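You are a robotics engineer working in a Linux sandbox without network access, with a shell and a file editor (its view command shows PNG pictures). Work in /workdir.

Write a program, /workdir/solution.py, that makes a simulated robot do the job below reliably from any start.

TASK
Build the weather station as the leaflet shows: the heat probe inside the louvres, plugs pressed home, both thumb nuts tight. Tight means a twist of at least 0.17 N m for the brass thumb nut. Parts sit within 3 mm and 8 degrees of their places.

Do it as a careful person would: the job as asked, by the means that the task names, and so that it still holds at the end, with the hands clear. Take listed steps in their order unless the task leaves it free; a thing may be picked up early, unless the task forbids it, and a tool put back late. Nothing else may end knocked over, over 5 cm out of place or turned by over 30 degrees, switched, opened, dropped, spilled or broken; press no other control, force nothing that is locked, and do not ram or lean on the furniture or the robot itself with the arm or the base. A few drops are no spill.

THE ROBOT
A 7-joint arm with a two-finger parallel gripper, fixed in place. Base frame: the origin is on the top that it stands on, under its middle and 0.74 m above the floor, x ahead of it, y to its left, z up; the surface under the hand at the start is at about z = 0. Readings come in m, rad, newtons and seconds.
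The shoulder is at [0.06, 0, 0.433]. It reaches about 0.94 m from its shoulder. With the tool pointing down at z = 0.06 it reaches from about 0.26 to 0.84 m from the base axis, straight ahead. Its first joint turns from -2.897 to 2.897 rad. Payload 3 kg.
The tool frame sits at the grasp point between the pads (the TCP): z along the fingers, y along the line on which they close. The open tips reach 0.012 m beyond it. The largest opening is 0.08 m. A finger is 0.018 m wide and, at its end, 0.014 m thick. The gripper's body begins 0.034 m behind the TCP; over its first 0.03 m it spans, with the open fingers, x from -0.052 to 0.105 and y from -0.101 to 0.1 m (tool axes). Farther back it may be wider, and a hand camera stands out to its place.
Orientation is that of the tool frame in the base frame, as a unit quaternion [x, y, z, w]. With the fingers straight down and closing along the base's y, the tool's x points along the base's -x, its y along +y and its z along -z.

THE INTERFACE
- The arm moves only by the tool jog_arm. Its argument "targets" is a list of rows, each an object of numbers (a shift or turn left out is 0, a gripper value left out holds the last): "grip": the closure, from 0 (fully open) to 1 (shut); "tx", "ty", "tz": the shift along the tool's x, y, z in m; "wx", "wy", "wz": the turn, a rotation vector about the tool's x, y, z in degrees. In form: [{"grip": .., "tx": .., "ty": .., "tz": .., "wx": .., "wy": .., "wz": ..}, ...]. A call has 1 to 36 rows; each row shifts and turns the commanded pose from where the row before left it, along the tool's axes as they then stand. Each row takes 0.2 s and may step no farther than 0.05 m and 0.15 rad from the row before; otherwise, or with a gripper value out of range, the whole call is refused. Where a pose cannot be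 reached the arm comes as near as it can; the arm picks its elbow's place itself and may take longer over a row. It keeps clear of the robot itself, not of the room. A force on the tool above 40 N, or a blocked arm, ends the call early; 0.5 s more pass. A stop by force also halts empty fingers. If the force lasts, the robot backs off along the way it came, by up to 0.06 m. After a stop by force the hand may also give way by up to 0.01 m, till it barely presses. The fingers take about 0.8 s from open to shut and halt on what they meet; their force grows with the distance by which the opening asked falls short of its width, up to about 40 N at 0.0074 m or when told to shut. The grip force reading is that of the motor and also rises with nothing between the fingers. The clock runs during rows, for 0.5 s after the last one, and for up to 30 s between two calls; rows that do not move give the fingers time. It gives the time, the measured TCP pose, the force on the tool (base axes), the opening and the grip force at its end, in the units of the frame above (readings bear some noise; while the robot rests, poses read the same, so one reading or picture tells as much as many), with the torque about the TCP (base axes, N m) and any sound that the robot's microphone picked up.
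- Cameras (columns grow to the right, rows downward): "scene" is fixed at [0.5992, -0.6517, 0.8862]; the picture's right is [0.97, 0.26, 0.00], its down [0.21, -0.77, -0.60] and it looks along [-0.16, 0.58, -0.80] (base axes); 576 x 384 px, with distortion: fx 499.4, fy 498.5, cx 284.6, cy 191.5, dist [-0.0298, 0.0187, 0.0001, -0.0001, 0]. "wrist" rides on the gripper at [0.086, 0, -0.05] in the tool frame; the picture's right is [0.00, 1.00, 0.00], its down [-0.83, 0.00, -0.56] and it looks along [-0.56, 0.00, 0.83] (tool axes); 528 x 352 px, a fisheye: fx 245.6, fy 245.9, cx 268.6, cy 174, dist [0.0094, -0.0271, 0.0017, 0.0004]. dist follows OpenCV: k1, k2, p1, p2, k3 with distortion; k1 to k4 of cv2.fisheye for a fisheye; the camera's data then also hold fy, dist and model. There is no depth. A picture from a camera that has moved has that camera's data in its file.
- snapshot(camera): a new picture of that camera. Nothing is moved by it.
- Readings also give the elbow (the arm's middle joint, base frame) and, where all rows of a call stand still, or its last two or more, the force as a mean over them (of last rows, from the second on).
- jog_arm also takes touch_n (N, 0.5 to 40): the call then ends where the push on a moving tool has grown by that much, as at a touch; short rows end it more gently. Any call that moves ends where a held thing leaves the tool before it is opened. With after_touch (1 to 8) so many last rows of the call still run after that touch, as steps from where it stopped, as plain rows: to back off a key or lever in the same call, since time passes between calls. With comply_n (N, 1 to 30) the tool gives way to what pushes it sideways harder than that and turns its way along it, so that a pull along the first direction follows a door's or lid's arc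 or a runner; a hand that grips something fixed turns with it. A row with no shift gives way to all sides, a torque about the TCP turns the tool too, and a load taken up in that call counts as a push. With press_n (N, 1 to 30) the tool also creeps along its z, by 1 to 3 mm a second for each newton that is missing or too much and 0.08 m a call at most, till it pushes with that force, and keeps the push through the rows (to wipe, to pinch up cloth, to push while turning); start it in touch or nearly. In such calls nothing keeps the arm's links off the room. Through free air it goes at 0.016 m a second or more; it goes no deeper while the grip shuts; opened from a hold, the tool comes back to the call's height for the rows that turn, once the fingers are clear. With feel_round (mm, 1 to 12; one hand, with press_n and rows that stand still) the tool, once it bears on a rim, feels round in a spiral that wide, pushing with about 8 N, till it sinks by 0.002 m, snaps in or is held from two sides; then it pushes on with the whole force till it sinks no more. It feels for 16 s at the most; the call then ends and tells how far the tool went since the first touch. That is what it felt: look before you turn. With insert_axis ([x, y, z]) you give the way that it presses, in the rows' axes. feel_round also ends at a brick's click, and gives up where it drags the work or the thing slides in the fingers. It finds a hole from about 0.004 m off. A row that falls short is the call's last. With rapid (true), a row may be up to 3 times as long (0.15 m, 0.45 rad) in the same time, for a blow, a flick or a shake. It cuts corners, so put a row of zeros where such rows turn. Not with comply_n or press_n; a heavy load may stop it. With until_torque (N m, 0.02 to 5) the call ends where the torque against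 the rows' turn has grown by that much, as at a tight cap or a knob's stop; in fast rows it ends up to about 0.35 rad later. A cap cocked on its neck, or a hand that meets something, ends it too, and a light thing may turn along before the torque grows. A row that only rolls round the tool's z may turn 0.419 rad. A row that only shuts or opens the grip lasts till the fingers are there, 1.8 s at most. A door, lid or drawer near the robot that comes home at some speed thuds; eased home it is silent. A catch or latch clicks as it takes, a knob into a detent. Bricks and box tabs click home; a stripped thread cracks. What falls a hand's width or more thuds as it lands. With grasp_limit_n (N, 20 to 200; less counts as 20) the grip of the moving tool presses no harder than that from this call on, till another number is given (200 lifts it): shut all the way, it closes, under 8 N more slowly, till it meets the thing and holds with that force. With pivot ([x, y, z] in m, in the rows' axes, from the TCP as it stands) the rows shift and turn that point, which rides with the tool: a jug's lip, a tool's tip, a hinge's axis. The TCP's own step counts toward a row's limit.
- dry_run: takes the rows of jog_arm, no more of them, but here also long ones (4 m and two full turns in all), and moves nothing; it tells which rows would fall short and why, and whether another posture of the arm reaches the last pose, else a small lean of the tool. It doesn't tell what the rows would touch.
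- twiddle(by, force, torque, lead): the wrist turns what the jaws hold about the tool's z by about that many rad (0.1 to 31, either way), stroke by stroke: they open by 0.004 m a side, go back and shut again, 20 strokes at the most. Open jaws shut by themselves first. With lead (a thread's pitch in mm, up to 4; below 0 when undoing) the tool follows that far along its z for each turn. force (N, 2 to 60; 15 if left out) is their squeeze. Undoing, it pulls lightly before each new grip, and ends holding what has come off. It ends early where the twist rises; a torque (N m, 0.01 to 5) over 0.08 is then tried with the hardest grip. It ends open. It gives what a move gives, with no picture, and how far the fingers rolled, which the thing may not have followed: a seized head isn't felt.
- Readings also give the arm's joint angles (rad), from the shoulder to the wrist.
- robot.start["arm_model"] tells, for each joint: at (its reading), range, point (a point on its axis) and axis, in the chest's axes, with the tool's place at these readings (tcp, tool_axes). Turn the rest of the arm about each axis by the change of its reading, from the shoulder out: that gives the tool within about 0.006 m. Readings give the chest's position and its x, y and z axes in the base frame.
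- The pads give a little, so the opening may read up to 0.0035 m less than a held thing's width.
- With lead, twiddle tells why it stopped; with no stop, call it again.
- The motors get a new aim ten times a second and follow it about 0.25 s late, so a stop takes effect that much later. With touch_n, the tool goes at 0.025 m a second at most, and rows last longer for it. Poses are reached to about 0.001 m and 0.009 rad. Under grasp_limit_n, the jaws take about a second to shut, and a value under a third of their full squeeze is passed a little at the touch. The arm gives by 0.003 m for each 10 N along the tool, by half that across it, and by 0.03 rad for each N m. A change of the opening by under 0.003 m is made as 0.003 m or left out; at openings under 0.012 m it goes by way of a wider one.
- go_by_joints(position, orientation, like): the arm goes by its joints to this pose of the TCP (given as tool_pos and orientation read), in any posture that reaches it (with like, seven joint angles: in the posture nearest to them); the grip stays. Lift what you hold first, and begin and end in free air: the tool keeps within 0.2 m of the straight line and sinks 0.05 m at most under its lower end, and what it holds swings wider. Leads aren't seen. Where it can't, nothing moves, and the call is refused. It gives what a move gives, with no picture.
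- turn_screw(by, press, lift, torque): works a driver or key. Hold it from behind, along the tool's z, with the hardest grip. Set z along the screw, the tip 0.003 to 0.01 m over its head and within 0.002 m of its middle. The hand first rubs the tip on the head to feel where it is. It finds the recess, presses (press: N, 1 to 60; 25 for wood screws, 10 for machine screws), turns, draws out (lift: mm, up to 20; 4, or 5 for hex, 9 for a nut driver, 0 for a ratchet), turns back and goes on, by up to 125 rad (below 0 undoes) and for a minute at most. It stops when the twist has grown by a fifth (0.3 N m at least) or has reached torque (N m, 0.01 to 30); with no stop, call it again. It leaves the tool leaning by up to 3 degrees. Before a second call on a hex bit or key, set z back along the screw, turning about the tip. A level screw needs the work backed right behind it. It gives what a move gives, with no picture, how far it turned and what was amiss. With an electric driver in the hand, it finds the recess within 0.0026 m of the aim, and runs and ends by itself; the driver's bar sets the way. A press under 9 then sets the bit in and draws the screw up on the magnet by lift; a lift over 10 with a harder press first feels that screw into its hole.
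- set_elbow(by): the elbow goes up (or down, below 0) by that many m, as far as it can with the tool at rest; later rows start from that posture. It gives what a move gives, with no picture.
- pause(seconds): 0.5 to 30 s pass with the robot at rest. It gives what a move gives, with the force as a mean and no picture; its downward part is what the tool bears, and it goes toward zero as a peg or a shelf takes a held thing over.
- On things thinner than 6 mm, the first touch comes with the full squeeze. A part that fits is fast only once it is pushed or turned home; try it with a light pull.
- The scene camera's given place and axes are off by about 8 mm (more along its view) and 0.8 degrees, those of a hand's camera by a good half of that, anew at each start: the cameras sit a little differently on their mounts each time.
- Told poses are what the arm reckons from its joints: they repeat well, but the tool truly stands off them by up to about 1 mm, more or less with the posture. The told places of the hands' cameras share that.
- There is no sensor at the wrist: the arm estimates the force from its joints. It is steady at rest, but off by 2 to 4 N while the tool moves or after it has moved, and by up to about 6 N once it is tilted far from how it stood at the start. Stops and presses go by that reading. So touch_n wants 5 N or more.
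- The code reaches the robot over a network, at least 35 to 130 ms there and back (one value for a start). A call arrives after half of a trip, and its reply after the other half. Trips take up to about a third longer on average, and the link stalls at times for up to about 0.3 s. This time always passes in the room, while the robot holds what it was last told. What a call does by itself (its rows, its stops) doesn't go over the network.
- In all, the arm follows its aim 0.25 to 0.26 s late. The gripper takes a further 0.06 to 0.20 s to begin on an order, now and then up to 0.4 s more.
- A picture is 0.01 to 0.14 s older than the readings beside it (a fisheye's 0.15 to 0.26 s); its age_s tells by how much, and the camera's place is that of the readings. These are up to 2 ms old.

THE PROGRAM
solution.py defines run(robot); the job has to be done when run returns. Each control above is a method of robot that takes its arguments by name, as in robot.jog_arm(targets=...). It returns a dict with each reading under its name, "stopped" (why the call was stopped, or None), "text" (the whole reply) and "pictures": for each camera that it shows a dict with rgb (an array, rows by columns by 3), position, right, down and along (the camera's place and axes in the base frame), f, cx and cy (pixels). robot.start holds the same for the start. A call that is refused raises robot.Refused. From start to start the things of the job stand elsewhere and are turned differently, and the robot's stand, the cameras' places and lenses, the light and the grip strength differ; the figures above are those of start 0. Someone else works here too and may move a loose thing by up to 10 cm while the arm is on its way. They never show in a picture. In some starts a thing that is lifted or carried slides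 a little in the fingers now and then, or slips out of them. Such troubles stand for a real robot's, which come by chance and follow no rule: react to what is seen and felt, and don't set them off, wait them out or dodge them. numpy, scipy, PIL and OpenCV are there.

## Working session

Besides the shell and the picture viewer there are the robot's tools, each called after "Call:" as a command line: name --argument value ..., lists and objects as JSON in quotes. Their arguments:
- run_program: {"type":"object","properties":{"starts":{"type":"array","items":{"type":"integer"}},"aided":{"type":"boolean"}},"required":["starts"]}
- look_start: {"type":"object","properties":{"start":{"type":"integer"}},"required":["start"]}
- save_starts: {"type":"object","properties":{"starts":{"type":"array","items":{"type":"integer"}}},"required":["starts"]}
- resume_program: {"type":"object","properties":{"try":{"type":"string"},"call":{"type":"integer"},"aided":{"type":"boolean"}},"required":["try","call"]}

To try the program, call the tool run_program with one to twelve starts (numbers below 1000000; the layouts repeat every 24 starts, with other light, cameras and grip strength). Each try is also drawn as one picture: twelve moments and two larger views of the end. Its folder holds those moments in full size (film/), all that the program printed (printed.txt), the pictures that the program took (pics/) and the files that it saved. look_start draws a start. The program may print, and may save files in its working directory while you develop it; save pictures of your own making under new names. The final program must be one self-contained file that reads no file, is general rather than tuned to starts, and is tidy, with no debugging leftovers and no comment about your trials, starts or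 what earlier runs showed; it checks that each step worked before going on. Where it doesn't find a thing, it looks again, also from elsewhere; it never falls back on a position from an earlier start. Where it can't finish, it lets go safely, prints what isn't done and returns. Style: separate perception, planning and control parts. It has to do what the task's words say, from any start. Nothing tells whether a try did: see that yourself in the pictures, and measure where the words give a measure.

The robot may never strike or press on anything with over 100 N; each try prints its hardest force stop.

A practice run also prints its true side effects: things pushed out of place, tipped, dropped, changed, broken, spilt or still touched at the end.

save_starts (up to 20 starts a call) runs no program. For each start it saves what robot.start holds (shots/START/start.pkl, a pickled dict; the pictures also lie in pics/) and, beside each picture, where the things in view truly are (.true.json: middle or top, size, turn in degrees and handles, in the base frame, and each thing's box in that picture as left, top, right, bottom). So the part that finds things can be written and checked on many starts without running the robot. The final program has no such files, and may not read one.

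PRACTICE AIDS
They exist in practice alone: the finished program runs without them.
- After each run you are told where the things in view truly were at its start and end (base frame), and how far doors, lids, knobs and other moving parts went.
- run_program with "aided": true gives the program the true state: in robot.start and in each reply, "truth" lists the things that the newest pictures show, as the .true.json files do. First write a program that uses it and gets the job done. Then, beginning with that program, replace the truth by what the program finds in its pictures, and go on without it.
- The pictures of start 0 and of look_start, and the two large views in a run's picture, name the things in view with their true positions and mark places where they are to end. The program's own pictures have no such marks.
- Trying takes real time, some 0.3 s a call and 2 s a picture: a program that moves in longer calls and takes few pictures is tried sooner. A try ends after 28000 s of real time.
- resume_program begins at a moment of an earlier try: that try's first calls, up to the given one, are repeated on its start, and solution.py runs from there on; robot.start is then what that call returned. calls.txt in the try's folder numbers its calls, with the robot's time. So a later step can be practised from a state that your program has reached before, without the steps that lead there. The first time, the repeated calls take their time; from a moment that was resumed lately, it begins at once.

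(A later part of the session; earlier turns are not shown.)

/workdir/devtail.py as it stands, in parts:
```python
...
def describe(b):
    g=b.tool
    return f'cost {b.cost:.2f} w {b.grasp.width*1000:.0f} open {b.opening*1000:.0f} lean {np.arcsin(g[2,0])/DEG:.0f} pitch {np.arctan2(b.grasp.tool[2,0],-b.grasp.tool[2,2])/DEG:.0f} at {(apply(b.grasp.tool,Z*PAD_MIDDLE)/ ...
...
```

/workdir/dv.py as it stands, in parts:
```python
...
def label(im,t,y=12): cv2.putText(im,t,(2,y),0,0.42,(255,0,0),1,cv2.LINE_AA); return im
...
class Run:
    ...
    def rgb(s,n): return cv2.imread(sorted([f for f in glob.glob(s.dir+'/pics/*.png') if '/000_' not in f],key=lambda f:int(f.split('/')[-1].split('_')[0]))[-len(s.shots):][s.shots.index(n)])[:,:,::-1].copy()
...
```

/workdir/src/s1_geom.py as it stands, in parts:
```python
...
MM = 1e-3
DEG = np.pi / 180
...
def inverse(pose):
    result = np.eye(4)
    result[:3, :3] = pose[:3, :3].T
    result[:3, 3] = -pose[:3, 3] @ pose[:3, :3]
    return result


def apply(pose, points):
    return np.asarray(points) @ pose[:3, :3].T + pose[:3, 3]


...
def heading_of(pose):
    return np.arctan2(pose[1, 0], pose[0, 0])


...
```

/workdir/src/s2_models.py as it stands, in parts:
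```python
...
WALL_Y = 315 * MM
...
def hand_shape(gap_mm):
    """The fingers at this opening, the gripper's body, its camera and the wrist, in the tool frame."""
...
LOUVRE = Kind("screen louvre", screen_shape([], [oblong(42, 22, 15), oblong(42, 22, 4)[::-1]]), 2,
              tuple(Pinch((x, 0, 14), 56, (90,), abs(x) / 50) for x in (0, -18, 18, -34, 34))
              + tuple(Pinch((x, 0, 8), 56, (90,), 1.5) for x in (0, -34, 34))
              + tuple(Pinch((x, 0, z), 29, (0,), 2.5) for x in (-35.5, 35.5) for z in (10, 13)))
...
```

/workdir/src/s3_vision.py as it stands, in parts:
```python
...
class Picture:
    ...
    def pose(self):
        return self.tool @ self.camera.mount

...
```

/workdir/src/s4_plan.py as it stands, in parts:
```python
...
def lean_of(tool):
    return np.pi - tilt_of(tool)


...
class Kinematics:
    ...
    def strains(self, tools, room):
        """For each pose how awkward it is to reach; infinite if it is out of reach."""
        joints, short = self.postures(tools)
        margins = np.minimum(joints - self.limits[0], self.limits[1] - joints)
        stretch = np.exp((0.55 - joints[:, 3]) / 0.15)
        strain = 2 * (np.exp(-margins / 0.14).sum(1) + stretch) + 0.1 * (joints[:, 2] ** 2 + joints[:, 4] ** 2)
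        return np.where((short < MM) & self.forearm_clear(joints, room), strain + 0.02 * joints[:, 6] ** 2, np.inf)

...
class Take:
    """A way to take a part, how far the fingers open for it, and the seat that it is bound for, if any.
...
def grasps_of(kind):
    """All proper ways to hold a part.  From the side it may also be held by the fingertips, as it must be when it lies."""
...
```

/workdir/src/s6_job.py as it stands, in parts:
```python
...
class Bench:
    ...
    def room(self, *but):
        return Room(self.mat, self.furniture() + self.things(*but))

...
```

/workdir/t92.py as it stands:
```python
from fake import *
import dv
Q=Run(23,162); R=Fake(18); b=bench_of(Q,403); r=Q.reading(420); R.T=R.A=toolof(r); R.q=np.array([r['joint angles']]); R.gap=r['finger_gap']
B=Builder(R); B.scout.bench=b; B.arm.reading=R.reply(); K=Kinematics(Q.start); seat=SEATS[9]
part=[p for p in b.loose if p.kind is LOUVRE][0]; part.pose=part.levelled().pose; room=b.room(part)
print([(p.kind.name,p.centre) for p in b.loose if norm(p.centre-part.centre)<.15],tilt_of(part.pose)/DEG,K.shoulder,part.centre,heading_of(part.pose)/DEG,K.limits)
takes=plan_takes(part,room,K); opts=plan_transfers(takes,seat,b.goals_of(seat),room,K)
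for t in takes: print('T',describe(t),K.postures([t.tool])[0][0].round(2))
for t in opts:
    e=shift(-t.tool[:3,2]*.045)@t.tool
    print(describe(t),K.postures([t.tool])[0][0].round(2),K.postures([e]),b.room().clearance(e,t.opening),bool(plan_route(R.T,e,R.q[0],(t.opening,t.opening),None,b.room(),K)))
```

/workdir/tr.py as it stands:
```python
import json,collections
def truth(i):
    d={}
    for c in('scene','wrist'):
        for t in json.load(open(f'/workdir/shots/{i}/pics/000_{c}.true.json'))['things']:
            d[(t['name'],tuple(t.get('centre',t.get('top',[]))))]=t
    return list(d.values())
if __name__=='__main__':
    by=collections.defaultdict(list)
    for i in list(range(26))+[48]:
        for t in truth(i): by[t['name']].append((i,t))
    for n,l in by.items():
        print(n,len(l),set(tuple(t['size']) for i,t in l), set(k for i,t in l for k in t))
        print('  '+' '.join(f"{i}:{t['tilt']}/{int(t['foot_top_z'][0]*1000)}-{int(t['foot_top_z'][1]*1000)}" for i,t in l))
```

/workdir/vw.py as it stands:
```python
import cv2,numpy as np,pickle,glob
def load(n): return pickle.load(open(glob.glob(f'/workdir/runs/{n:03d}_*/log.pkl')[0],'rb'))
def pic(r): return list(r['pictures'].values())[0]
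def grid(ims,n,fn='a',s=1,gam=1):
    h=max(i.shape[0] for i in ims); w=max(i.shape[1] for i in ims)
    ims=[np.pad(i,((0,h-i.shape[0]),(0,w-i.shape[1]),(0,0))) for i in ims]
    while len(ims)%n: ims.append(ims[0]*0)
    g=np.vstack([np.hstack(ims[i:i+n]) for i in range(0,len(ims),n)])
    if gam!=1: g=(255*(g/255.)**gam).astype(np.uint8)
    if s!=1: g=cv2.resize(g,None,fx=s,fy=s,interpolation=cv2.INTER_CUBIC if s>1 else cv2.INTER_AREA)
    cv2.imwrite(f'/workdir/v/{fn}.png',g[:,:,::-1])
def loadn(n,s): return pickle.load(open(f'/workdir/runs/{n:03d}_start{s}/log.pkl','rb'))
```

```bash
cd /workdir && sed -i 's/^takes=plan_takes.*/takes=[]; opts=plan_tumbles(plan_takes(part,room,K,rough=True))/' t92.py && cat >> t92.py <<'EOF'
print('on mat',apply(inverse(b.mat.pose),part.centre),(heading_of(part.pose)-heading_of(b.mat.pose))/DEG, WALL_Y)
for g in grasps_of(LOUVRE):
    tool=part.pose@g.tool; op=g.width+6*MM
    gaps=room.gaps(hand_shape(round(op/MM)),tool)
    if lean_of(tool)<50*DEG: print(describe(Take(part,g,op,g.cost)),(gaps/MM).round(0),K.strains([tool],room))
EOF
python t92.py | cut -c1-220; grep -n "^LOUVRE" -A8 src/s2*.py; grep -n "^LEAFLET\|^BIN\|^SHIRT\|^MAT\|^WALL_Y" -A2 src/s2*.py
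```

```text
[('screen louvre', array([0.43, 0.32, 0.01]))] 0.3791198434364294 [0.06 0.   0.43] [0.43 0.32 0.01] 75.47373081381129 [[-2.86 -1.73 -2.86  0.1  -2.86 -0.58 -3.65]
 [ 2.86  1.73  2.86  3.04  2.86  3.12  2.08]]
cost 11.91 w 67 open 79 lean -0 pitch -0 at [ 0. -0. 12.] [ 0.71  0.79 -0.    2.26 -0.    0.09 -0.95] (array([[ 0.71,  0.66, -0.  ,  2.33, -0.  ,  0.16, -0.95]]), array([0.])) 0.002610651157018029 False
cost 12.35 w 67 open 79 lean -0 pitch -0 at [ 0. -0. 16.] [ 0.71  0.78 -0.    2.26 -0.    0.1  -0.95] (array([[ 0.71,  0.64, -0.  ,  2.33, -0.  ,  0.17, -0.95]]), array([0.])) 0.002610651157018029 False
cost 13.28 w 67 open 79 lean 0 pitch 0 at [ 0. -0. 12.] [ 0.78  0.79 -0.03  2.25  0.22  0.1   2.02] (array([[ 0.81,  0.66, -0.06,  2.32,  0.23,  0.17,  2.02]]), array([0.])) 0.002610651157018029 False
cost 13.72 w 67 open 79 lean 0 pitch 0 at [ 0. -0. 16.] [ 0.78  0.78 -0.03  2.26  0.22  0.1   2.02] (array([[ 0.82,  0.65, -0.06,  2.33,  0.23,  0.17,  2.02]]), array([0.])) 0.002610651157018029 False
cost 12.31 w 67 open 73 lean -0 pitch -0 at [ 0. -0. 12.] [ 0.71  0.79 -0.    2.26 -0.    0.09 -0.95] (array([[ 0.71,  0.66, -0.  ,  2.33, -0.  ,  0.16, -0.95]]), array([0.])) 0.002610651157018029 False
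cost 12.75 w 67 open 73 lean -0 pitch -0 at [ 0. -0. 16.] [ 0.71  0.78 -0.    2.26 -0.    0.1  -0.95] (array([[ 0.71,  0.64, -0.  ,  2.33, -0.  ,  0.17, -0.95]]), array([0.])) 0.002610651157018029 False
cost 13.68 w 67 open 73 lean 0 pitch 0 at [ 0. -0. 12.] [ 0.78  0.79 -0.03  2.25  0.22  0.1   2.02] (array([[ 0.81,  0.66, -0.06,  2.32,  0.23,  0.17,  2.02]]), array([0.])) 0.002610651157018029 False
cost 14.12 w 67 open 73 lean 0 pitch 0 at [ 0. -0. 16.] [ 0.78  0.78 -0.03  2.26  0.22  0.1   2.02] (array([[ 0.82,  0.65, -0.06,  2.33,  0.23,  0.17,  2.02]]), array([0.])) 0.002610651157018029 False
on mat [-0.3   0.22  0.01] 120.47343304821645 0.315
cost 0.12 w 56 open 62 lean -40 pitch -40 at [ 0.  0. 14.] [  3.   3.  13.  15.  12.  20. -26.  20. -20.   2.  20.   4.] [inf]
cost 0.12 w 56 open 62 lean -30 pitch -30 at [ 0.  0. 14.] [  3.   3.  13.  17.  13.  20. -23.  20.  -1.  20.  20.  -5.] [1.15]
cost 0.12 w 56 open 62 lean -20 pitch -20 at [ 0.  0. 14.] [  3.   3.  15.  20.  15.  20. -20.  20.  17.  20.  20. -13.] [0.41]
cost 0.06 w 56 open 62 lean -10 pitch -10 at [ 0.  0. 14.] [  4.   3.  20.  20.  20.  20. -17.  20.  20.  20.  20. -14.] [0.12]
cost 0.03 w 56 open 62 lean -0 pitch 0 at [ 0.  0. 14.] [  5.   4.  20.  20.  20.  20. -12.  20.  20.  20.  20.  -6.] [0.04]
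cost 0.05 w 56 open 62 lean 10 pitch 10 at [ 0.  0. 14.] [ 4.  3.  4.  4.  4.  4. -4.  4.  4.  4.  4.  3.] [0.02]
cost 0.12 w 56 open 62 lean 20 pitch 20 at [ 0.  0. 14.] [-37. -37. -37. -37. -37. -37. -37. -37. -37. -37. -37. -37.] [0.01]
cost 0.12 w 56 open 62 lean 30 pitch 30 at [ 0.  0. 14.] [-74. -74. -74. -74. -74. -74. -74. -74. -74. -74. -74. -74.] [0.01]
cost 0.12 w 56 open 62 lean 40 pitch 40 at [ 0.  0. 14.] [-107. -107. -107. -107. -107. -107. -107. -107. -107. -107. -107. -107.] [0.02]
cost 0.22 w 56 open 62 lean 50 pitch 50 at [ 0.  0. 14.] [-135. -135. -135. -135. -135. -135. -135. -135. -135. -135. -135. -135.] [0.03]
cost 0.47 w 56 open 62 lean 50 pitch 50 at [ 3.  0. 16.] [-137. -137. -137. -137. -137. -137. -137. -137. -137. -137. -137. -137.] [0.03]
cost 0.82 w 56 open 62 lean 50 pitch 50 at [ 5.  0. 18.] [-139. -139. -139. -139. -139. -139. -139. -139. -139. -139. -139. -139.] [0.03]
cost 0.12 w 56 open 62 lean -50 pitch -50 at [ 0.  0. 14.] [-135. -135. -135. -135. -135. -135. -135. -135. -135. -135. -135. -135.] [0.63]
cost 0.47 w 56 open 62 lean -50 pitch -50 at [ 3. -0. 16.] [-137. -137. -137. -137. -137. -137. -137. -137. -137. -137. -137. -137.] [0.63]
cost 0.82 w 56 open 62 lean -50 pitch -50 at [ 5. -0. 18.] [-139. -139. -139. -139. -139. -139. -139. -139. -139. -139. -139. -139.] [0.64]
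cost 0.12 w 56 open 62 lean -40 pitch -40 at [ 0.  0. 14.] [-107. -107. -107. -107. -107. -107. -107. -107. -107. -107. -107. -107.] [0.63]
cost 0.12 w 56 open 62 lean -30 pitch -30 at [ 0.  0. 14.] [-74. -74. -74. -74. -74. -74. -74. -74. -74. -74. -74. -74.] [0.68]
cost 0.12 w 56 open 62 lean -20 pitch -20 at [ 0.  0. 14.] [-37. -37. -37. -37. -37. -37. -37. -37. -37. -37. -37. -37.] [0.85]
cost 0.06 w 56 open 62 lean -10 pitch -10 at [ 0.  0. 14.] [-17. -17. -17. -17. -17. -17. -17. -17. -17. -17. -17. -17.] [1.36]
cost 0.03 w 56 open 62 lean 0 pitch 0 at [ 0.  0. 14.] [ -8.  -8.  -8.  -8.  -8.  -8. -12.  -8.  -8.  -8.  -8.  -8.] [1.59]
cost 0.05 w 56 open 62 lean 10 pitch 10 at [ 0.  0. 14.] [  3.   4.   4.   4.   4.   4. -17.   4.   4.   4.   4. -14.] [1.67]
cost 0.12 w 56 open 62 lean 20 pitch 20 at [ 0.  0. 14.] [  3.   3.  19.  15.  19.  15. -20.  19.  19.  19.  19. -13.] [1.98]
cost 0.12 w 56 open 62 lean 30 pitch 30 at [ 0.  0. 14.] [  3.   3.  17.  13.  20.  13. -23.  18.  20.  20.  20.  -5.] [inf]
cost 0.12 w 56 open 62 lean 40 pitch 40 at [ 0.  0. 14.] [  3.   3.  15.  13.  20.  12. -26.   6.  20.  20.  20.   4.] [inf]
cost 0.47 w 56 open 62 lean -40 pitch -40 at [-18.   0.  14.] [  3.   3.   8.  15.   7.  20. -25.  20. -20.   2.  20.  13.] [inf]
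cost 0.48 w 56 open 62 lean -30 pitch -30 at [-18.   0.  14.] [  3.   3.   9.  17.   8.  20. -25.  20.  -1.  20.  20.   5.] [1.29]
cost 0.48 w 56 open 62 lean -20 pitch -20 at [-18.   0.  14.] [  3.   3.  10.  20.  11.  20. -28.  20.  17.  20.  20.  -3.] [0.49]
cost 0.41 w 56 open 62 lean -10 pitch -10 at [-18.   0.  14.] [  4.   3.  13.  20.  11.  20. -22.  20.  20.  20.  20. -13.] [0.14]
cost 0.39 w 56 open 62 lean -0 pitch 0 at [-18.   0.  14.] [  5.   4.  14.  20.  13.  20. -18.  20.  20.  20.  20. -13.] [0.04]
cost 0.41 w 56 open 62 lean 10 pitch 10 at [-18.   0.  14.] [  4.   3.  19.  19.  19.  19. -13.  19.  19.  19.  19.  -5.] [0.02]
cost 0.48 w 56 open 62 lean 20 pitch 20 at [-18.   0.  14.] [-21. -21. -21. -21. -21. -21. -21. -21. -21. -21. -21. -21.] [0.01]
cost 0.48 w 56 open 62 lean 30 pitch 30 at [-18.   0.  14.] [-59. -59. -59. -59. -59. -59. -59. -59. -59. -59. -59. -59.] [0.01]
cost 0.47 w 56 open 62 lean -50 pitch -50 at [-18.   0.  14.] [-119. -119. -119. -119. -119. -119. -119. -119. -119. -119. -119. -119.] [0.61]
cost 0.83 w 56 open 62 lean -50 pitch -50 at [-15.  -0.  16.] [-122. -122. -122. -122. -122. -122. -122. -122. -122. -122. -122. -122.] [0.61]
cost 1.18 w 56 open 62 lean -50 pitch -50 at [-13.  -0.  18.] [-124. -124. -124. -124. -124. -124. -124. -124. -124. -124. -124. -124.] [0.62]
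cost 0.48 w 56 open 62 lean -40 pitch -40 at [-18.   0.  14.] [-92. -92. -92. -92. -92. -92. -92. -92. -92. -92. -92. -92.] [0.62]
cost 0.48 w 56 open 62 lean -30 pitch -30 at [-18.   0.  14.] [-59. -59. -59. -59. -59. -59. -59. -59. -59. -59. -59. -59.] [0.67]
cost 0.48 w 56 open 62 lean -20 pitch -20 at [-18.   0.  14.] [-21. -21. -21. -21. -21. -21. -21. -21. -21. -21. -21. -21.] [0.85]
cost 0.41 w 56 open 62 lean -10 pitch -10 at [-18.   0.  14.] [ -1.  -1.  -1.  -1.  -1.  -1. -13.  -1.  -1.  -1.  -1.  -5.] [1.4]
cost 0.39 w 56 open 62 lean 0 pitch 0 at [-18.   0.  14.] [  4.   5.   8.   8.   8.   8. -18.   8.   8.   8.   8. -13.] [1.6]
cost 0.41 w 56 open 62 lean 10 pitch 10 at [-18.   0.  14.] [  3.   4.  20.  13.  20.  11. -22.  20.  20.  20.  20. -13.] [1.69]
cost 0.48 w 56 open 62 lean 20 pitch 20 at [-18.   0.  14.] [  3.   3.  20.  10.  20.  11. -28.  20.  20.  20.  20.  -3.] [2.08]
cost 0.48 w 56 open 62 lean 30 pitch 30 at [-18.   0.  14.] [  3.   3.  17.   9.  20.   8. -25.  18.  20.  20.  20.   5.] [inf]
cost 0.47 w 56 open 62 lean 40 pitch 40 at [-18.   0.  14.] [  3.   3.  15.   8.  20.   7. -25.   6.  20.  20.  20.  13.] [inf]
cost 0.48 w 56 open 62 lean -40 pitch -40 at [18.  0. 14.] [  3.   3.  16.  15.  20.  20. -24.  20. -20.   2.  20.  -7.] [inf]
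cost 0.48 w 56 open 62 lean -30 pitch -30 at [18.  0. 14.] [  3.   3.  18.  17.  20.  20. -18.  20.  -1.  20.  20. -14.] [1.02]
cost 0.48 w 56 open 62 lean -20 pitch -20 at [18.  0. 14.] [  3.   3.  20.  20.  20.  20. -15.  20.  17.  20.  20. -14.] [0.35]
cost 0.41 w 56 open 62 lean -10 pitch -10 at [18.  0. 14.] [  4.   3.  20.  20.  20.  20. -10.  20.  20.  20.  20.  -9.] [0.1]
cost 0.39 w 56 open 62 lean -0 pitch 0 at [18.  0. 14.] [ 5.  4.  7.  7.  7.  7. -3.  7.  7.  7.  7.  3.] [0.03]
cost 0.41 w 56 open 62 lean 10 pitch 10 at [18.  0. 14.] [-12. -12. -12. -12. -12. -12. -12. -12. -12. -12. -12. -12.] [0.01]
cost 0.48 w 56 open 62 lean 20 pitch 20 at [18.  0. 14.] [-52. -52. -52. -52. -52. -52. -52. -52. -52. -52. -52. -52.] [0.01]
cost 0.48 w 56 open 62 lean 30 pitch 30 at [18.  0. 14.] [-90. -90. -90. -90. -90. -90. -90. -90. -90. -90. -90. -90.] [0.01]
cost 0.48 w 56 open 62 lean 40 pitch 40 at [18.  0. 14.] [-123. -123. -123. -123. -123. -123. -123. -123. -123. -123. -123. -123.] [0.02]
cost 0.47 w 56 open 62 lean 50 pitch 50 at [18.  0. 14.] [-150. -150. -150. -150. -150. -150. -150. -150. -150. -150. -150. -150.] [0.03]
cost 0.83 w 56 open 62 lean 50 pitch 50 at [21.  0. 16.] [-153. -153. -153. -153. -153. -153. -153. -153. -153. -153. -153. -153.] [0.03]
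cost 1.18 w 56 open 62 lean 50 pitch 50 at [23.  0. 18.] [-155. -155. -155. -155. -155. -155. -155. -155. -155. -155. -155. -155.] [0.03]
cost 0.47 w 56 open 62 lean -50 pitch -50 at [18.  0. 14.] [-150. -150. -150. -150. -150. -150. -150. -150. -150. -150. -150. -150.] [0.66]
cost 0.83 w 56 open 62 lean -50 pitch -50 at [21. -0. 16.] [-153. -153. -153. -153. -153. -153. -153. -153. -153. -153. -153. -153.] [0.66]
cost 1.18 w 56 open 62 lean -50 pitch -50 at [23. -0. 18.] [-155. -155. -155. -155. -155. -155. -155. -155. -155. -155. -155. -155.] [0.67]
cost 0.48 w 56 open 62 lean -40 pitch -40 at [18.  0. 14.] [-123. -123. -123. -123. -123. -123. -123. -123. -123. -123. -123. -123.] [0.64]
cost 0.48 w 56 open 62 lean -30 pitch -30 at [18.  0. 14.] [-90. -90. -90. -90. -90. -90. -90. -90. -90. -90. -90. -90.] [0.7]
cost 0.48 w 56 open 62 lean -20 pitch -20 at [18.  0. 14.] [-52. -52. -52. -52. -52. -52. -52. -52. -52. -52. -52. -52.] [0.85]
cost 0.41 w 56 open 62 lean -10 pitch -10 at [18.  0. 14.] [-32. -32. -32. -32. -32. -32. -32. -32. -32. -32. -32. -32.] [1.33]
cost 0.39 w 56 open 62 lean 0 pitch 0 at [18.  0. 14.] [-23. -23. -23. -23. -23. -23. -23. -23. -23. -23. -23. -23.] [1.58]
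cost 0.41 w 56 open 62 lean 10 pitch 10 at [18.  0. 14.] [-11. -11. -11. -11. -11. -11. -11. -11. -11. -11. -11. -11.] [1.65]
cost 0.48 w 56 open 62 lean 20 pitch 20 at [18.  0. 14.] [  3.   3.   3.   3.   3.   3. -15.   3.   3.   3.   3. -14.] [1.9]
cost 0.48 w 56 open 62 lean 30 pitch 30 at [18.  0. 14.] [  3.   3.  17.  18.  20.  20. -18.  20.  20.  20.  20. -14.] [2.89]
cost 0.80 w 56 open 62 lean -40 pitch -40 at [-34.   0.  14.] [  3.   3.   4.   9.   2.  20. -17.  20. -20.   2.  20.  20.] [inf]
cost 0.80 w 56 open 62 lean -30 pitch -30 at [-34.   0.  14.] [  3.   3.   5.  11.   5.  20. -20.  20.  -1.  20.  20.  16.] [1.41]
cost 0.77 w 56 open 62 lean -20 pitch -20 at [-34.   0.  14.] [  3.  -1.   7.  14.   5.  20. -22.  20.  17.  20.  20.   6.] [0.57]
cost 0.73 w 56 open 62 lean -10 pitch -10 at [-34.   0.  14.] [  4.  -0.   9.  15.   8.  20. -28.  20.  20.  20.  20.  -4.] [0.17]
cost 0.71 w 56 open 62 lean -0 pitch 0 at [-34.   0.  14.] [  5.  -2.   9.  17.   9.  20. -24.  20.  20.  20.  20. -13.] [0.05]
cost 0.73 w 56 open 62 lean 10 pitch 10 at [-34.   0.  14.] [  4.  -1.  10.  19.  11.  20. -19.  20.  20.  20.  20. -12.] [0.02]
cost 0.80 w 56 open 62 lean 20 pitch 20 at [-34.   0.  14.] [ -7.  -7.  -7.  -7.  -7.  -7. -13.  -7.  -7.  -7.  -7.  -7.] [0.02]
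cost 0.80 w 56 open 62 lean 30 pitch 30 at [-34.   0.  14.] [-45. -45. -45. -45. -45. -45. -45. -45. -45. -45. -45. -45.] [0.02]
cost 0.79 w 56 open 62 lean -50 pitch -50 at [-34.   0.  14.] [-106. -106. -106. -106. -106. -106. -106. -106. -106. -106. -106. -106.] [0.59]
cost 1.15 w 56 open 62 lean -50 pitch -50 at [-31.  -0.  16.] [-108. -108. -108. -108. -108. -108. -108. -108. -108. -108. -108. -108.] [0.59]
cost 1.50 w 56 open 62 lean -50 pitch -50 at [-29.  -0.  18.] [-110. -110. -110. -110. -110. -110. -110. -110. -110. -110. -110. -110.] [0.6]
cost 0.79 w 56 open 62 lean -40 pitch -40 at [-34.   0.  14.] [-78. -78. -78. -78. -78. -78. -78. -78. -78. -78. -78. -78.] [0.6]
cost 0.80 w 56 open 62 lean -30 pitch -30 at [-34.   0.  14.] [-45. -45. -45. -45. -45. -45. -45. -45. -45. -45. -45. -45.] [0.66]
cost 0.80 w 56 open 62 lean -20 pitch -20 at [-34.   0.  14.] [ -7.  -7.  -7.  -7.  -7.  -7. -13.  -7.  -7.  -7.  -7.  -7.] [0.85]
cost 0.73 w 56 open 62 lean -10 pitch -10 at [-34.   0.  14.] [ -1.   4.  13.  10.  13.  11. -19.  13.  13.  13.  13. -12.] [1.43]
cost 0.71 w 56 open 62 lean 0 pitch 0 at [-34.   0.  14.] [ -2.   5.  17.   9.  20.   9. -24.  20.  20.  20.  20. -13.] [1.61]
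cost 0.73 w 56 open 62 lean 10 pitch 10 at [-34.   0.  14.] [ -0.   4.  15.   9.  20.   8. -28.  20.  20.  20.  20.  -4.] [1.72]
cost 0.77 w 56 open 62 lean 20 pitch 20 at [-34.   0.  14.] [ -1.   3.  14.   7.  20.   5. -22.  20.  20.  20.  20.   6.] [2.18]
cost 0.80 w 56 open 62 lean 30 pitch 30 at [-34.   0.  14.] [  3.   3.  11.   5.  20.   5. -20.  18.  20.  20.  20.  16.] [inf]
cost 0.80 w 56 open 62 lean 40 pitch 40 at [-34.   0.  14.] [  3.   3.   9.   4.  20.   2. -17.   6.  20.  20.  20.  20.] [inf]
cost 0.79 w 56 open 62 lean -40 pitch -40 at [34.  0. 14.] [  3.   3.  16.  15.  20.  20. -17.  20. -20.   2.  20. -15.] [inf]
cost 0.80 w 56 open 62 lean -30 pitch -30 at [34.  0. 14.] [  3.   3.  18.  17.  20.  20. -15.  20.  -1.  20.  20. -17.] [0.9]
cost 0.80 w 56 open 62 lean -20 pitch -20 at [34.  0. 14.] [  3.   3.  15.  15.  15.  15.  -9.  15.  15.  15.  15. -11.] [0.29]
cost 0.73 w 56 open 62 lean -10 pitch -10 at [34.  0. 14.] [ 4.  3.  6.  6.  6.  6. -3.  6.  6.  6.  6. -1.] [0.08]
cost 0.71 w 56 open 62 lean -0 pitch 0 at [34.  0. 14.] [-7. -7. -7. -7. -7. -7. -7. -7. -7. -7. -7. -7.] [0.02]
cost 0.73 w 56 open 62 lean 10 pitch 10 at [34.  0. 14.] [-26. -26. -26. -26. -26. -26. -26. -26. -26. -26. -26. -26.] [0.01]
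cost 0.77 w 56 open 62 lean 20 pitch 20 at [34.  0. 14.] [-66. -66. -66. -66. -66. -66. -66. -66. -66. -66. -66. -66.] [0.01]
cost 0.80 w 56 open 62 lean 30 pitch 30 at [34.  0. 14.] [-104. -104. -104. -104. -104. -104. -104. -104. -104. -104. -104. -104.] [0.01]
cost 0.79 w 56 open 62 lean 40 pitch 40 at [34.  0. 14.] [-137. -137. -137. -137. -137. -137. -137. -137. -137. -137. -137. -137.] [0.02]
cost 0.79 w 56 open 62 lean 50 pitch 50 at [34.  0. 14.] [-164. -164. -164. -164. -164. -164. -164. -164. -164. -164. -164. -164.] [0.04]
cost 1.14 w 56 open 62 lean 50 pitch 50 at [37.  0. 16.] [-166. -166. -166. -166. -166. -166. -166. -166. -166. -166. -166. -166.] [0.04]
cost 1.45 w 56 open 62 lean 50 pitch 50 at [39.  0. 18.] [-169. -169. -169. -169. -169. -169. -169. -169. -169. -169. -169. -169.] [0.04]
cost 0.79 w 56 open 62 lean -50 pitch -50 at [34.  0. 14.] [-164. -164. -164. -164. -164. -164. -164. -164. -164. -164. -164. -164.] [0.68]
cost 1.14 w 56 open 62 lean -50 pitch -50 at [37. -0. 16.] [-166. -166. -166. -166. -166. -166. -166. -166. -166. -166. -166. -166.] [0.69]
< truncated lines 113-115 >
...04. -104. -104. -104. -104.] [0.71]
cost 0.77 w 56 open 62 lean -20 pitch -20 at [34.  0. 14.] [-66. -66. -66. -66. -66. -66. -66. -66. -66. -66. -66. -66.] [0.85]
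cost 0.73 w 56 open 62 lean -10 pitch -10 at [34.  0. 14.] [-46. -46. -46. -46. -46. -46. -46. -46. -46. -46. -46. -46.] [1.29]
cost 0.71 w 56 open 62 lean 0 pitch 0 at [34.  0. 14.] [-37. -37. -37. -37. -37. -37. -37. -37. -37. -37. -37. -37.] [1.58]
cost 0.73 w 56 open 62 lean 10 pitch 10 at [34.  0. 14.] [-25. -25. -25. -25. -25. -25. -25. -25. -25. -25. -25. -25.] [1.63]
cost 0.80 w 56 open 62 lean 20 pitch 20 at [34.  0. 14.] [-11. -11. -11. -11. -11. -11. -11. -11. -11. -11. -11. -11.] [1.85]
cost 0.80 w 56 open 62 lean 30 pitch 30 at [34.  0. 14.] [  3.   3.   6.   6.   6.   6. -15.   6.   6.   6.   6. -17.] [2.67]
cost 1.62 w 56 open 62 lean -40 pitch -40 at [0. 0. 8.] [ -3.  -3.  10.   9.  12.  20. -28.  20. -26.  -4.  20.   1.] [inf]
cost 1.62 w 56 open 62 lean -30 pitch -30 at [0. 0. 8.] [ -3.  -3.  12.  11.  13.  20. -26.  20.  -7.  15.  20.  -6.] [1.18]
cost 1.62 w 56 open 62 lean -20 pitch -20 at [0. 0. 8.] [ -3.  -3.  14.  14.  16.  20. -22.  20.  11.  20.  20. -13.] [0.43]
cost 1.62 w 56 open 62 lean -10 pitch -10 at [0. 0. 8.] [ -2.  -3.  16.  16.  20.  20. -16.  20.  20.  20.  20. -14.] [0.12]
cost 1.62 w 56 open 62 lean -0 pitch 0 at [0. 0. 8.] [ -1.  -2.  18.  17.  20.  20. -11.  20.  20.  20.  20.  -6.] [0.04]
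cost 1.62 w 56 open 62 lean 10 pitch 10 at [0. 0. 8.] [-2. -3.  4.  4.  4.  4. -4.  4.  4.  4.  4.  4.] [0.02]
cost 1.62 w 56 open 62 lean 20 pitch 20 at [0. 0. 8.] [-37. -37. -37. -37. -37. -37. -37. -37. -37. -37. -37. -37.] [0.01]
cost 1.62 w 56 open 62 lean 30 pitch 30 at [0. 0. 8.] [-74. -74. -74. -74. -74. -74. -74. -74. -74. -74. -74. -74.] [0.01]
cost 1.62 w 56 open 62 lean 40 pitch 40 at [0. 0. 8.] [-107. -107. -107. -107. -107. -107. -107. -107. -107. -107. -107. -107.] [0.02]
cost 2.12 w 56 open 62 lean 50 pitch 50 at [ 3.  0. 10.] [-137. -137. -137. -137. -137. -137. -137. -137. -137. -137. -137. -137.] [0.03]
cost 2.33 w 56 open 62 lean 50 pitch 50 at [ 5.  0. 12.] [-139. -139. -139. -139. -139. -139. -139. -139. -139. -139. -139. -139.] [0.03]
cost 2.12 w 56 open 62 lean -50 pitch -50 at [ 3. -0. 10.] [-137. -137. -137. -137. -137. -137. -137. -137. -137. -137. -137. -137.] [0.63]
cost 2.33 w 56 open 62 lean -50 pitch -50 at [ 5. -0. 12.] [-139. -139. -139. -139. -139. -139. -139. -139. -139. -139. -139. -139.] [0.64]
cost 1.62 w 56 open 62 lean -40 pitch -40 at [0. 0. 8.] [-107. -107. -107. -107. -107. -107. -107. -107. -107. -107. -107. -107.] [0.63]
cost 1.62 w 56 open 62 lean -30 pitch -30 at [0. 0. 8.] [-74. -74. -74. -74. -74. -74. -74. -74. -74. -74. -74. -74.] [0.68]
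cost 1.62 w 56 open 62 lean -20 pitch -20 at [0. 0. 8.] [-37. -37. -37. -37. -37. -37. -37. -37. -37. -37. -37. -37.] [0.85]
cost 1.62 w 56 open 62 lean -10 pitch -10 at [0. 0. 8.] [-17. -17. -17. -17. -17. -17. -17. -17. -17. -17. -17. -17.] [1.36]
cost 1.62 w 56 open 62 lean 0 pitch 0 at [0. 0. 8.] [ -8.  -8.  -8.  -8.  -8.  -8. -11.  -8.  -8.  -8.  -8.  -8.] [1.59]
cost 1.62 w 56 open 62 lean 10 pitch 10 at [0. 0. 8.] [ -3.  -2.   4.   4.   4.   4. -16.   4.   4.   4.   4. -14.] [1.67]
cost 1.62 w 56 open 62 lean 20 pitch 20 at [0. 0. 8.] [ -3.  -3.  14.  14.  18.  16. -22.  18.  18.  18.  18. -13.] [2.]
cost 1.62 w 56 open 62 lean 30 pitch 30 at [0. 0. 8.] [ -3.  -3.  11.  12.  20.  13. -26.  12.  20.  20.  20.  -6.] [inf]
cost 1.62 w 56 open 62 lean 40 pitch 40 at [0. 0. 8.] [ -3.  -3.   9.  10.  20.  12. -28.   0.  20.  20.  20.   1.] [inf]
cost 1.62 w 56 open 62 lean -40 pitch -40 at [-34.   0.   8.] [ -3.  -3.   3.   3.   3.  15. -19.  20. -26.  -4.  20.  20.] [inf]
cost 1.62 w 56 open 62 lean -30 pitch -30 at [-34.   0.   8.] [ -3.  -3.   5.   5.   4.  19. -20.  20.  -7.  15.  20.  12.] [inf]
cost 1.62 w 56 open 62 lean -20 pitch -20 at [-34.   0.   8.] [ -3.  -7.   4.   8.   7.  20. -25.  20.  11.  20.  20.   4.] [0.59]
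cost 1.62 w 56 open 62 lean -10 pitch -10 at [-34.   0.   8.] [ -2.  -6.   7.   9.   9.  20. -28.  20.  20.  20.  20.  -7.] [0.18]
cost 1.62 w 56 open 62 lean -0 pitch 0 at [-34.   0.   8.] [ -1.  -8.   8.  11.  10.  20. -23.  20.  20.  20.  20. -14.] [0.05]
cost 1.62 w 56 open 62 lean 10 pitch 10 at [-34.   0.   8.] [ -2.  -7.  11.  13.  11.  20. -19.  20.  20.  20.  20. -12.] [0.02]
cost 1.62 w 56 open 62 lean 20 pitch 20 at [-34.   0.   8.] [ -7.  -7.  -7.  -7.  -7.  -7. -13.  -7.  -7.  -7.  -7.  -7.] [0.02]
cost 1.98 w 56 open 62 lean 30 pitch 30 at [-34.   0.   8.] [-45. -45. -45. -45. -45. -45. -45. -45. -45. -45. -45. -45.] [0.02]
cost 2.01 w 56 open 62 lean -50 pitch -50 at [-34.   0.   8.] [-106. -106. -106. -106. -106. -106. -106. -106. -106. -106. -106. -106.] [0.59]
cost 2.11 w 56 open 62 lean -50 pitch -50 at [-31.  -0.  10.] [-108. -108. -108. -108. -108. -108. -108. -108. -108. -108. -108. -108.] [0.59]
cost 2.34 w 56 open 62 lean -50 pitch -50 at [-29.  -0.  12.] [-110. -110. -110. -110. -110. -110. -110. -110. -110. -110. -110. -110.] [0.6]
cost 1.62 w 56 open 62 lean -40 pitch -40 at [-34.   0.   8.] [-78. -78. -78. -78. -78. -78. -78. -78. -78. -78. -78. -78.] [0.6]
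cost 1.62 w 56 open 62 lean -30 pitch -30 at [-34.   0.   8.] [-45. -45. -45. -45. -45. -45. -45. -45. -45. -45. -45. -45.] [0.66]
cost 1.62 w 56 open 62 lean -20 pitch -20 at [-34.   0.   8.] [ -7.  -7.  -7.  -7.  -7.  -7. -13.  -7.  -7.  -7.  -7.  -7.] [0.85]
cost 1.62 w 56 open 62 lean -10 pitch -10 at [-34.   0.   8.] [ -7.  -2.  13.  11.  13.  11. -19.  13.  13.  13.  13. -12.] [1.43]
cost 1.62 w 56 open 62 lean 0 pitch 0 at [-34.   0.   8.] [ -8.  -1.  11.   8.  20.  10. -23.  20.  20.  20.  20. -14.] [1.61]
cost 1.62 w 56 open 62 lean 10 pitch 10 at [-34.   0.   8.] [ -6.  -2.   9.   7.  20.   9. -28.  20.  20.  20.  20.  -7.] [1.73]
cost 1.62 w 56 open 62 lean 20 pitch 20 at [-34.   0.   8.] [ -7.  -3.   8.   4.  20.   7. -25.  20.  20.  20.  20.   4.] [2.21]
cost 1.62 w 56 open 62 lean 30 pitch 30 at [-34.   0.   8.] [ -3.  -3.   5.   5.  19.   4. -20.  12.  20.  20.  20.  12.] [inf]
cost 1.62 w 56 open 62 lean 40 pitch 40 at [-34.   0.   8.] [ -3.  -3.   3.   3.  15.   3. -19.   0.  20.  20.  20.  20.] [inf]
cost 1.62 w 56 open 62 lean -40 pitch -40 at [34.  0.  8.] [ -3.  -3.  10.   9.  20.  20. -18.  20. -26.  -4.  20. -18.] [inf]
cost 1.62 w 56 open 62 lean -30 pitch -30 at [34.  0.  8.] [ -3.  -3.  12.  11.  20.  20. -13.  20.  -7.  15.  20. -18.] [0.93]
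cost 1.62 w 56 open 62 lean -20 pitch -20 at [34.  0.  8.] [ -3.  -3.  14.  14.  15.  15. -10.  15.  11.  15.  15. -12.] [0.3]
cost 1.62 w 56 open 62 lean -10 pitch -10 at [34.  0.  8.] [-2. -3.  6.  6.  6.  6. -3.  6.  6.  6.  6. -1.] [0.08]
cost 1.62 w 56 open 62 lean -0 pitch 0 at [34.  0.  8.] [-7. -7. -7. -7. -7. -7. -7. -7. -7. -7. -7. -7.] [0.03]
cost 1.62 w 56 open 62 lean 10 pitch 10 at [34.  0.  8.] [-26. -26. -26. -26. -26. -26. -26. -26. -26. -26. -26. -26.] [0.01]
cost 1.62 w 56 open 62 lean 20 pitch 20 at [34.  0.  8.] [-66. -66. -66. -66. -66. -66. -66. -66. -66. -66. -66. -66.] [0.01]
cost 1.62 w 56 open 62 lean 30 pitch 30 at [34.  0.  8.] [-104. -104. -104. -104. -104. -104. -104. -104. -104. -104. -104. -104.] [0.02]
cost 1.62 w 56 open 62 lean 40 pitch 40 at [34.  0.  8.] [-137. -137. -137. -137. -137. -137. -137. -137. -137. -137. -137. -137.] [0.02]
cost 1.62 w 56 open 62 lean 50 pitch 50 at [34.  0.  8.] [-164. -164. -164. -164. -164. -164. -164. -164. -164. -164. -164. -164.] [0.05]
cost 1.96 w 56 open 62 lean 50 pitch 50 at [37.  0. 10.] [-166. -166. -166. -166. -166. -166. -166. -166. -166. -166. -166. -166.] [0.05]
cost 2.32 w 56 open 62 lean 50 pitch 50 at [39.  0. 12.] [-169. -169. -169. -169. -169. -169. -169. -169. -169. -169. -169. -169.] [0.05]
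cost 1.62 w 56 open 62 lean -50 pitch -50 at [34.  0.  8.] [-164. -164. -164. -164. -164. -164. -164. -164. -164. -164. -164. -164.] [0.68]
cost 1.96 w 56 open 62 lean -50 pitch -50 at [37. -0. 10.] [-166. -166. -166. -166. -166. -166. -166. -166. -166. -166. -166. -166.] [0.69]
cost 2.32 w 56 open 62 lean -50 pitch -50 at [39. -0. 12.] [-169. -169. -169. -169. -169. -169. -169. -169. -169. -169. -169. -169.] [0.7]
cost 1.62 w 56 open 62 lean -40 pitch -40 at [34.  0.  8.] [-137. -137. -137. -137. -137. -137. -137. -137. -137. -137. -137. -137.] [0.66]
cost 1.62 w 56 open 62 lean -30 pitch -30 at [34.  0.  8.] [-104. -104. -104. -104. -104. -104. -104. -104. -104. -104. -104. -104.] [0.7]
cost 1.62 w 56 open 62 lean -20 pitch -20 at [34.  0.  8.] [-66. -66. -66. -66. -66. -66. -66. -66. -66. -66. -66. -66.] [0.85]
cost 1.62 w 56 open 62 lean -10 pitch -10 at [34.  0.  8.] [-46. -46. -46. -46. -46. -46. -46. -46. -46. -46. -46. -46.] [1.29]
cost 1.62 w 56 open 62 lean 0 pitch 0 at [34.  0.  8.] [-37. -37. -37. -37. -37. -37. -37. -37. -37. -37. -37. -37.] [1.58]
cost 1.62 w 56 open 62 lean 10 pitch 10 at [34.  0.  8.] [-25. -25. -25. -25. -25. -25. -25. -25. -25. -25. -25. -25.] [1.64]
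cost 1.62 w 56 open 62 lean 20 pitch 20 at [34.  0.  8.] [-11. -11. -11. -11. -11. -11. -11. -11. -11. -11. -11. -12.] [1.86]
cost 1.97 w 56 open 62 lean 30 pitch 30 at [34.  0.  8.] [ -3.  -3.   6.   6.   6.   6. -13.   6.   6.   6.   6. -18.] [2.71]
cost 2.94 w 29 open 35 lean -10 pitch -10 at [-36.   0.  10.] [-6. -0. 12. 18. 20. 20. 20. 16. 20. 20. 20. 20.] [0.15]
cost 2.72 w 29 open 35 lean -0 pitch 0 at [-36.   0.  10.] [-6.  0. 13. 19. 20. 20. 20. 10. 20. 20. 20. 20.] [0.06]
cost 2.92 w 29 open 35 lean 10 pitch 10 at [-36.   0.  10.] [-4. -0. 15. 18. 19. 19. 19.  4. 19. 19. 10. 19.] [0.03]
cost 2.92 w 29 open 35 lean -10 pitch -10 at [-36.   0.  10.] [-0. -4. 18. 15. 19. 19. 19. 19.  2. -2. 10. 19.] [0.14]
cost 2.72 w 29 open 35 lean 0 pitch 0 at [-36.   0.  10.] [ 0. -6. 19. 13. 20. 20. 20. 20. -3. -4. 20. 20.] [0.14]
cost 2.94 w 29 open 35 lean 10 pitch 10 at [-36.   0.  10.] [-0. -6. 18. 12. 20. 20. 20. 20. -9.  2. 20. 20.] [0.19]
cost 2.85 w 29 open 35 lean -20 pitch -20 at [-36.   0.  13.] [-4.  2. 13. 19. 20. 20. 20. 20. 20. 20. 20. 20.] [0.31]
cost 2.68 w 29 open 35 lean -10 pitch -10 at [-36.   0.  13.] [-3.  3. 15. 20. 20. 20. 20. 17. 20. 20. 20. 20.] [0.15]
cost 2.58 w 29 open 35 lean -0 pitch 0 at [-36.   0.  13.] [-3.  3. 16. 20. 20. 20. 20. 10. 20. 20. 20. 20.] [0.06]
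cost 2.68 w 29 open 35 lean 10 pitch 10 at [-36.   0.  13.] [-1.  3. 18. 19. 19. 19. 19.  4. 19. 19. 10. 19.] [0.03]
cost 2.84 w 29 open 35 lean 20 pitch 20 at [-36.   0.  13.] [ -4.   2.   8.   8.   8.   8.   8.  -2.   8.   8. -11.   2.] [0.03]
cost 2.84 w 29 open 35 lean -20 pitch -20 at [-36.   0.  13.] [  2.  -4.   8.   8.   8.   8.   8.   8.   5.  -4. -11.   2.] [0.16]
cost 2.68 w 29 open 35 lean -10 pitch -10 at [-36.   0.  13.] [ 3. -1. 19. 18. 19. 19. 19. 19.  2. -2. 10. 19.] [0.14]
cost 2.58 w 29 open 35 lean 0 pitch 0 at [-36.   0.  13.] [ 3. -3. 20. 16. 20. 20. 20. 20. -3. -1. 20. 20.] [0.14]
cost 2.68 w 29 open 35 lean 10 pitch 10 at [-36.   0.  13.] [  3.  -3.  20.  15.  20.  20.  20.  20. -11.   1.  20.  20.] [0.19]
cost 2.85 w 29 open 35 lean 20 pitch 20 at [-36.   0.  13.] [ 2. -4. 19. 13. 20. 20. 20. 20. -3. 15. 20. 20.] [0.3]
cost 2.93 w 29 open 35 lean -10 pitch -10 at [36.  0. 10.] [-26. -26. -26. -26. -26. -26. -26. -26. -26. -26. -26. -26.] [0.08]
cost 2.72 w 29 open 35 lean -0 pitch 0 at [36.  0. 10.] [-33. -33. -33. -33. -33. -33. -33. -33. -33. -33. -33. -33.] [0.04]
cost 2.92 w 29 open 35 lean 10 pitch 10 at [36.  0. 10.] [-42. -42. -42. -42. -42. -42. -42. -42. -42. -42. -42. -42.] [0.03]
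cost 2.92 w 29 open 35 lean -10 pitch -10 at [36.  0. 10.] [-42. -42. -42. -42. -42. -42. -42. -42. -42. -42. -42. -42.] [0.12]
cost 2.72 w 29 open 35 lean 0 pitch 0 at [36.  0. 10.] [-33. -33. -33. -33. -33. -33. -33. -33. -33. -33. -33. -33.] [0.11]
cost 2.93 w 29 open 35 lean 10 pitch 10 at [36.  0. 10.] [-26. -26. -26. -26. -26. -26. -26. -26. -26. -26. -26. -26.] [0.11]
cost 2.85 w 29 open 35 lean -20 pitch -20 at [36.  0. 13.] [-21. -21. -21. -21. -21. -21. -21. -21. -21. -21. -21. -21.] [0.19]
cost 2.68 w 29 open 35 lean -10 pitch -10 at [36.  0. 13.] [-26. -26. -26. -26. -26. -26. -26. -26. -26. -26. -26. -26.] [0.08]
cost 2.58 w 29 open 35 lean -0 pitch 0 at [36.  0. 13.] [-33. -33. -33. -33. -33. -33. -33. -33. -33. -33. -33. -33.] [0.04]
cost 2.68 w 29 open 35 lean 10 pitch 10 at [36.  0. 13.] [-42. -42. -42. -42. -42. -42. -42. -42. -42. -42. -42. -42.] [0.03]
cost 2.86 w 29 open 35 lean 20 pitch 20 at [36.  0. 13.] [-53. -53. -53. -53. -53. -53. -53. -53. -53. -53. -53. -53.] [0.03]
cost 2.86 w 29 open 35 lean -20 pitch -20 at [36.  0. 13.] [-53. -53. -53. -53. -53. -53. -53. -53. -53. -53. -53. -53.] [0.14]
cost 2.68 w 29 open 35 lean -10 pitch -10 at [36.  0. 13.] [-42. -42. -42. -42. -42. -42. -42. -42. -42. -42. -42. -42.] [0.12]
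cost 2.58 w 29 open 35 lean 0 pitch 0 at [36.  0. 13.] [-33. -33. -33. -33. -33. -33. -33. -33. -33. -33. -33. -33.] [0.11]
cost 2.68 w 29 open 35 lean 10 pitch 10 at [36.  0. 13.] [-26. -26. -26. -26. -26. -26. -26. -26. -26. -26. -26. -26.] [0.11]
cost 2.85 w 29 open 35 lean 20 pitch 20 at [36.  0. 13.] [-21. -21. -21. -21. -21. -21. -21. -21. -21. -21. -21. -21.] [0.14]
234:LOUVRE = Kind("screen louvre", screen_shape([], [oblong(42, 22, 15), oblong(42, 22, 4)[::-1]]), 2,
235-              tuple(Pinch((x, 0, 14), 56, (90,), abs(x) / 50) for x in (0, -18, 18, -34, 34))
236-              + tuple(Pinch((x, 0, 8), 56, (90,), 1.5) for x in (0, -34, 34))
237-              + tuple(Pinch((x, 0, z), 29, (0,), 2.5) for x in (-35.5, 35.5) for z in (10, 13)))
238-ROOF = Kind("screen roof", screen_shape([box("black", 19.6, 19.6, 15, 28.6)], [oblong(7.7, 7.7, 28.6)]), 2,
239-            (Pinch((0, 0, 27), 20, (0, 90), 0.2),) + LOUVRE.pinches)
240-LOOKALIKES = {LOUVRE: ROOF, ROOF: LOUVRE}
241-NUT = Kind("thumb nut", Shape([turned("brass", (0, 14), (4, 14)), turned("brass", (4, 24.7), (13.6, 24.7))],
242-                              [circle(5.4, 13.6, corners=12), circle(5.4, 0, corners=12)[::-1]]),
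4:MAT_TOP = 6 * MM
5:MAT_SIZE = np.array([680, 320]) * MM
6:WALL_Y = 315 * MM
7-ROD_X, ROD_TIP = 36, 123
8-THREAD_LEAD = 1 * MM / (2 * np.pi)
--
263:MAT = Kind("mat", Shape([box("mat", *MAT_SIZE / MM, 0, MAT_TOP / MM, radius=10)], spacing=6 * MM))
264-ROUND_HOLDERS, SQUARE_HOLDERS = ((90, -122), (150, -115), (205, -115)), ((280, -5), (85, 100))
265-HOLDERS = Kind("holders", Shape(
--
272:LEAFLET = Kind("leaflet", Shape([Solid("white", [oblong(424, 140, 0, (0, 243)), oblong(424, 8, 272, (0, 309))])],
273-                                spacing=5 * MM))
274:BIN = Kind("bin", Shape([box("slate", 232, 300, 0, 68, (483, -20))], spacing=4 * MM))
275:SHIRT = Kind("shirt", Shape([box("orange", 200, 250, 0, 25, (-466, -42))], spacing=5 * MM))
276-STAND = Kind("stand", Shape([box("black", 360, 382, 66, 103, (-30, 50)), turned("white", (0, 170), (380, 150), at=(40, 0))],
277-                            spacing=5 * MM))
```

```bash
cd /workdir && python - <<'EOF'
from dv import *
R=Run(23,162); grid([label(R.rgb(n),str(n)) for n in R.shots if 256<=n<=261 or 593<=n<=610],3,s=.8,gam=.8)
EOF
```

```text
(no output)
```

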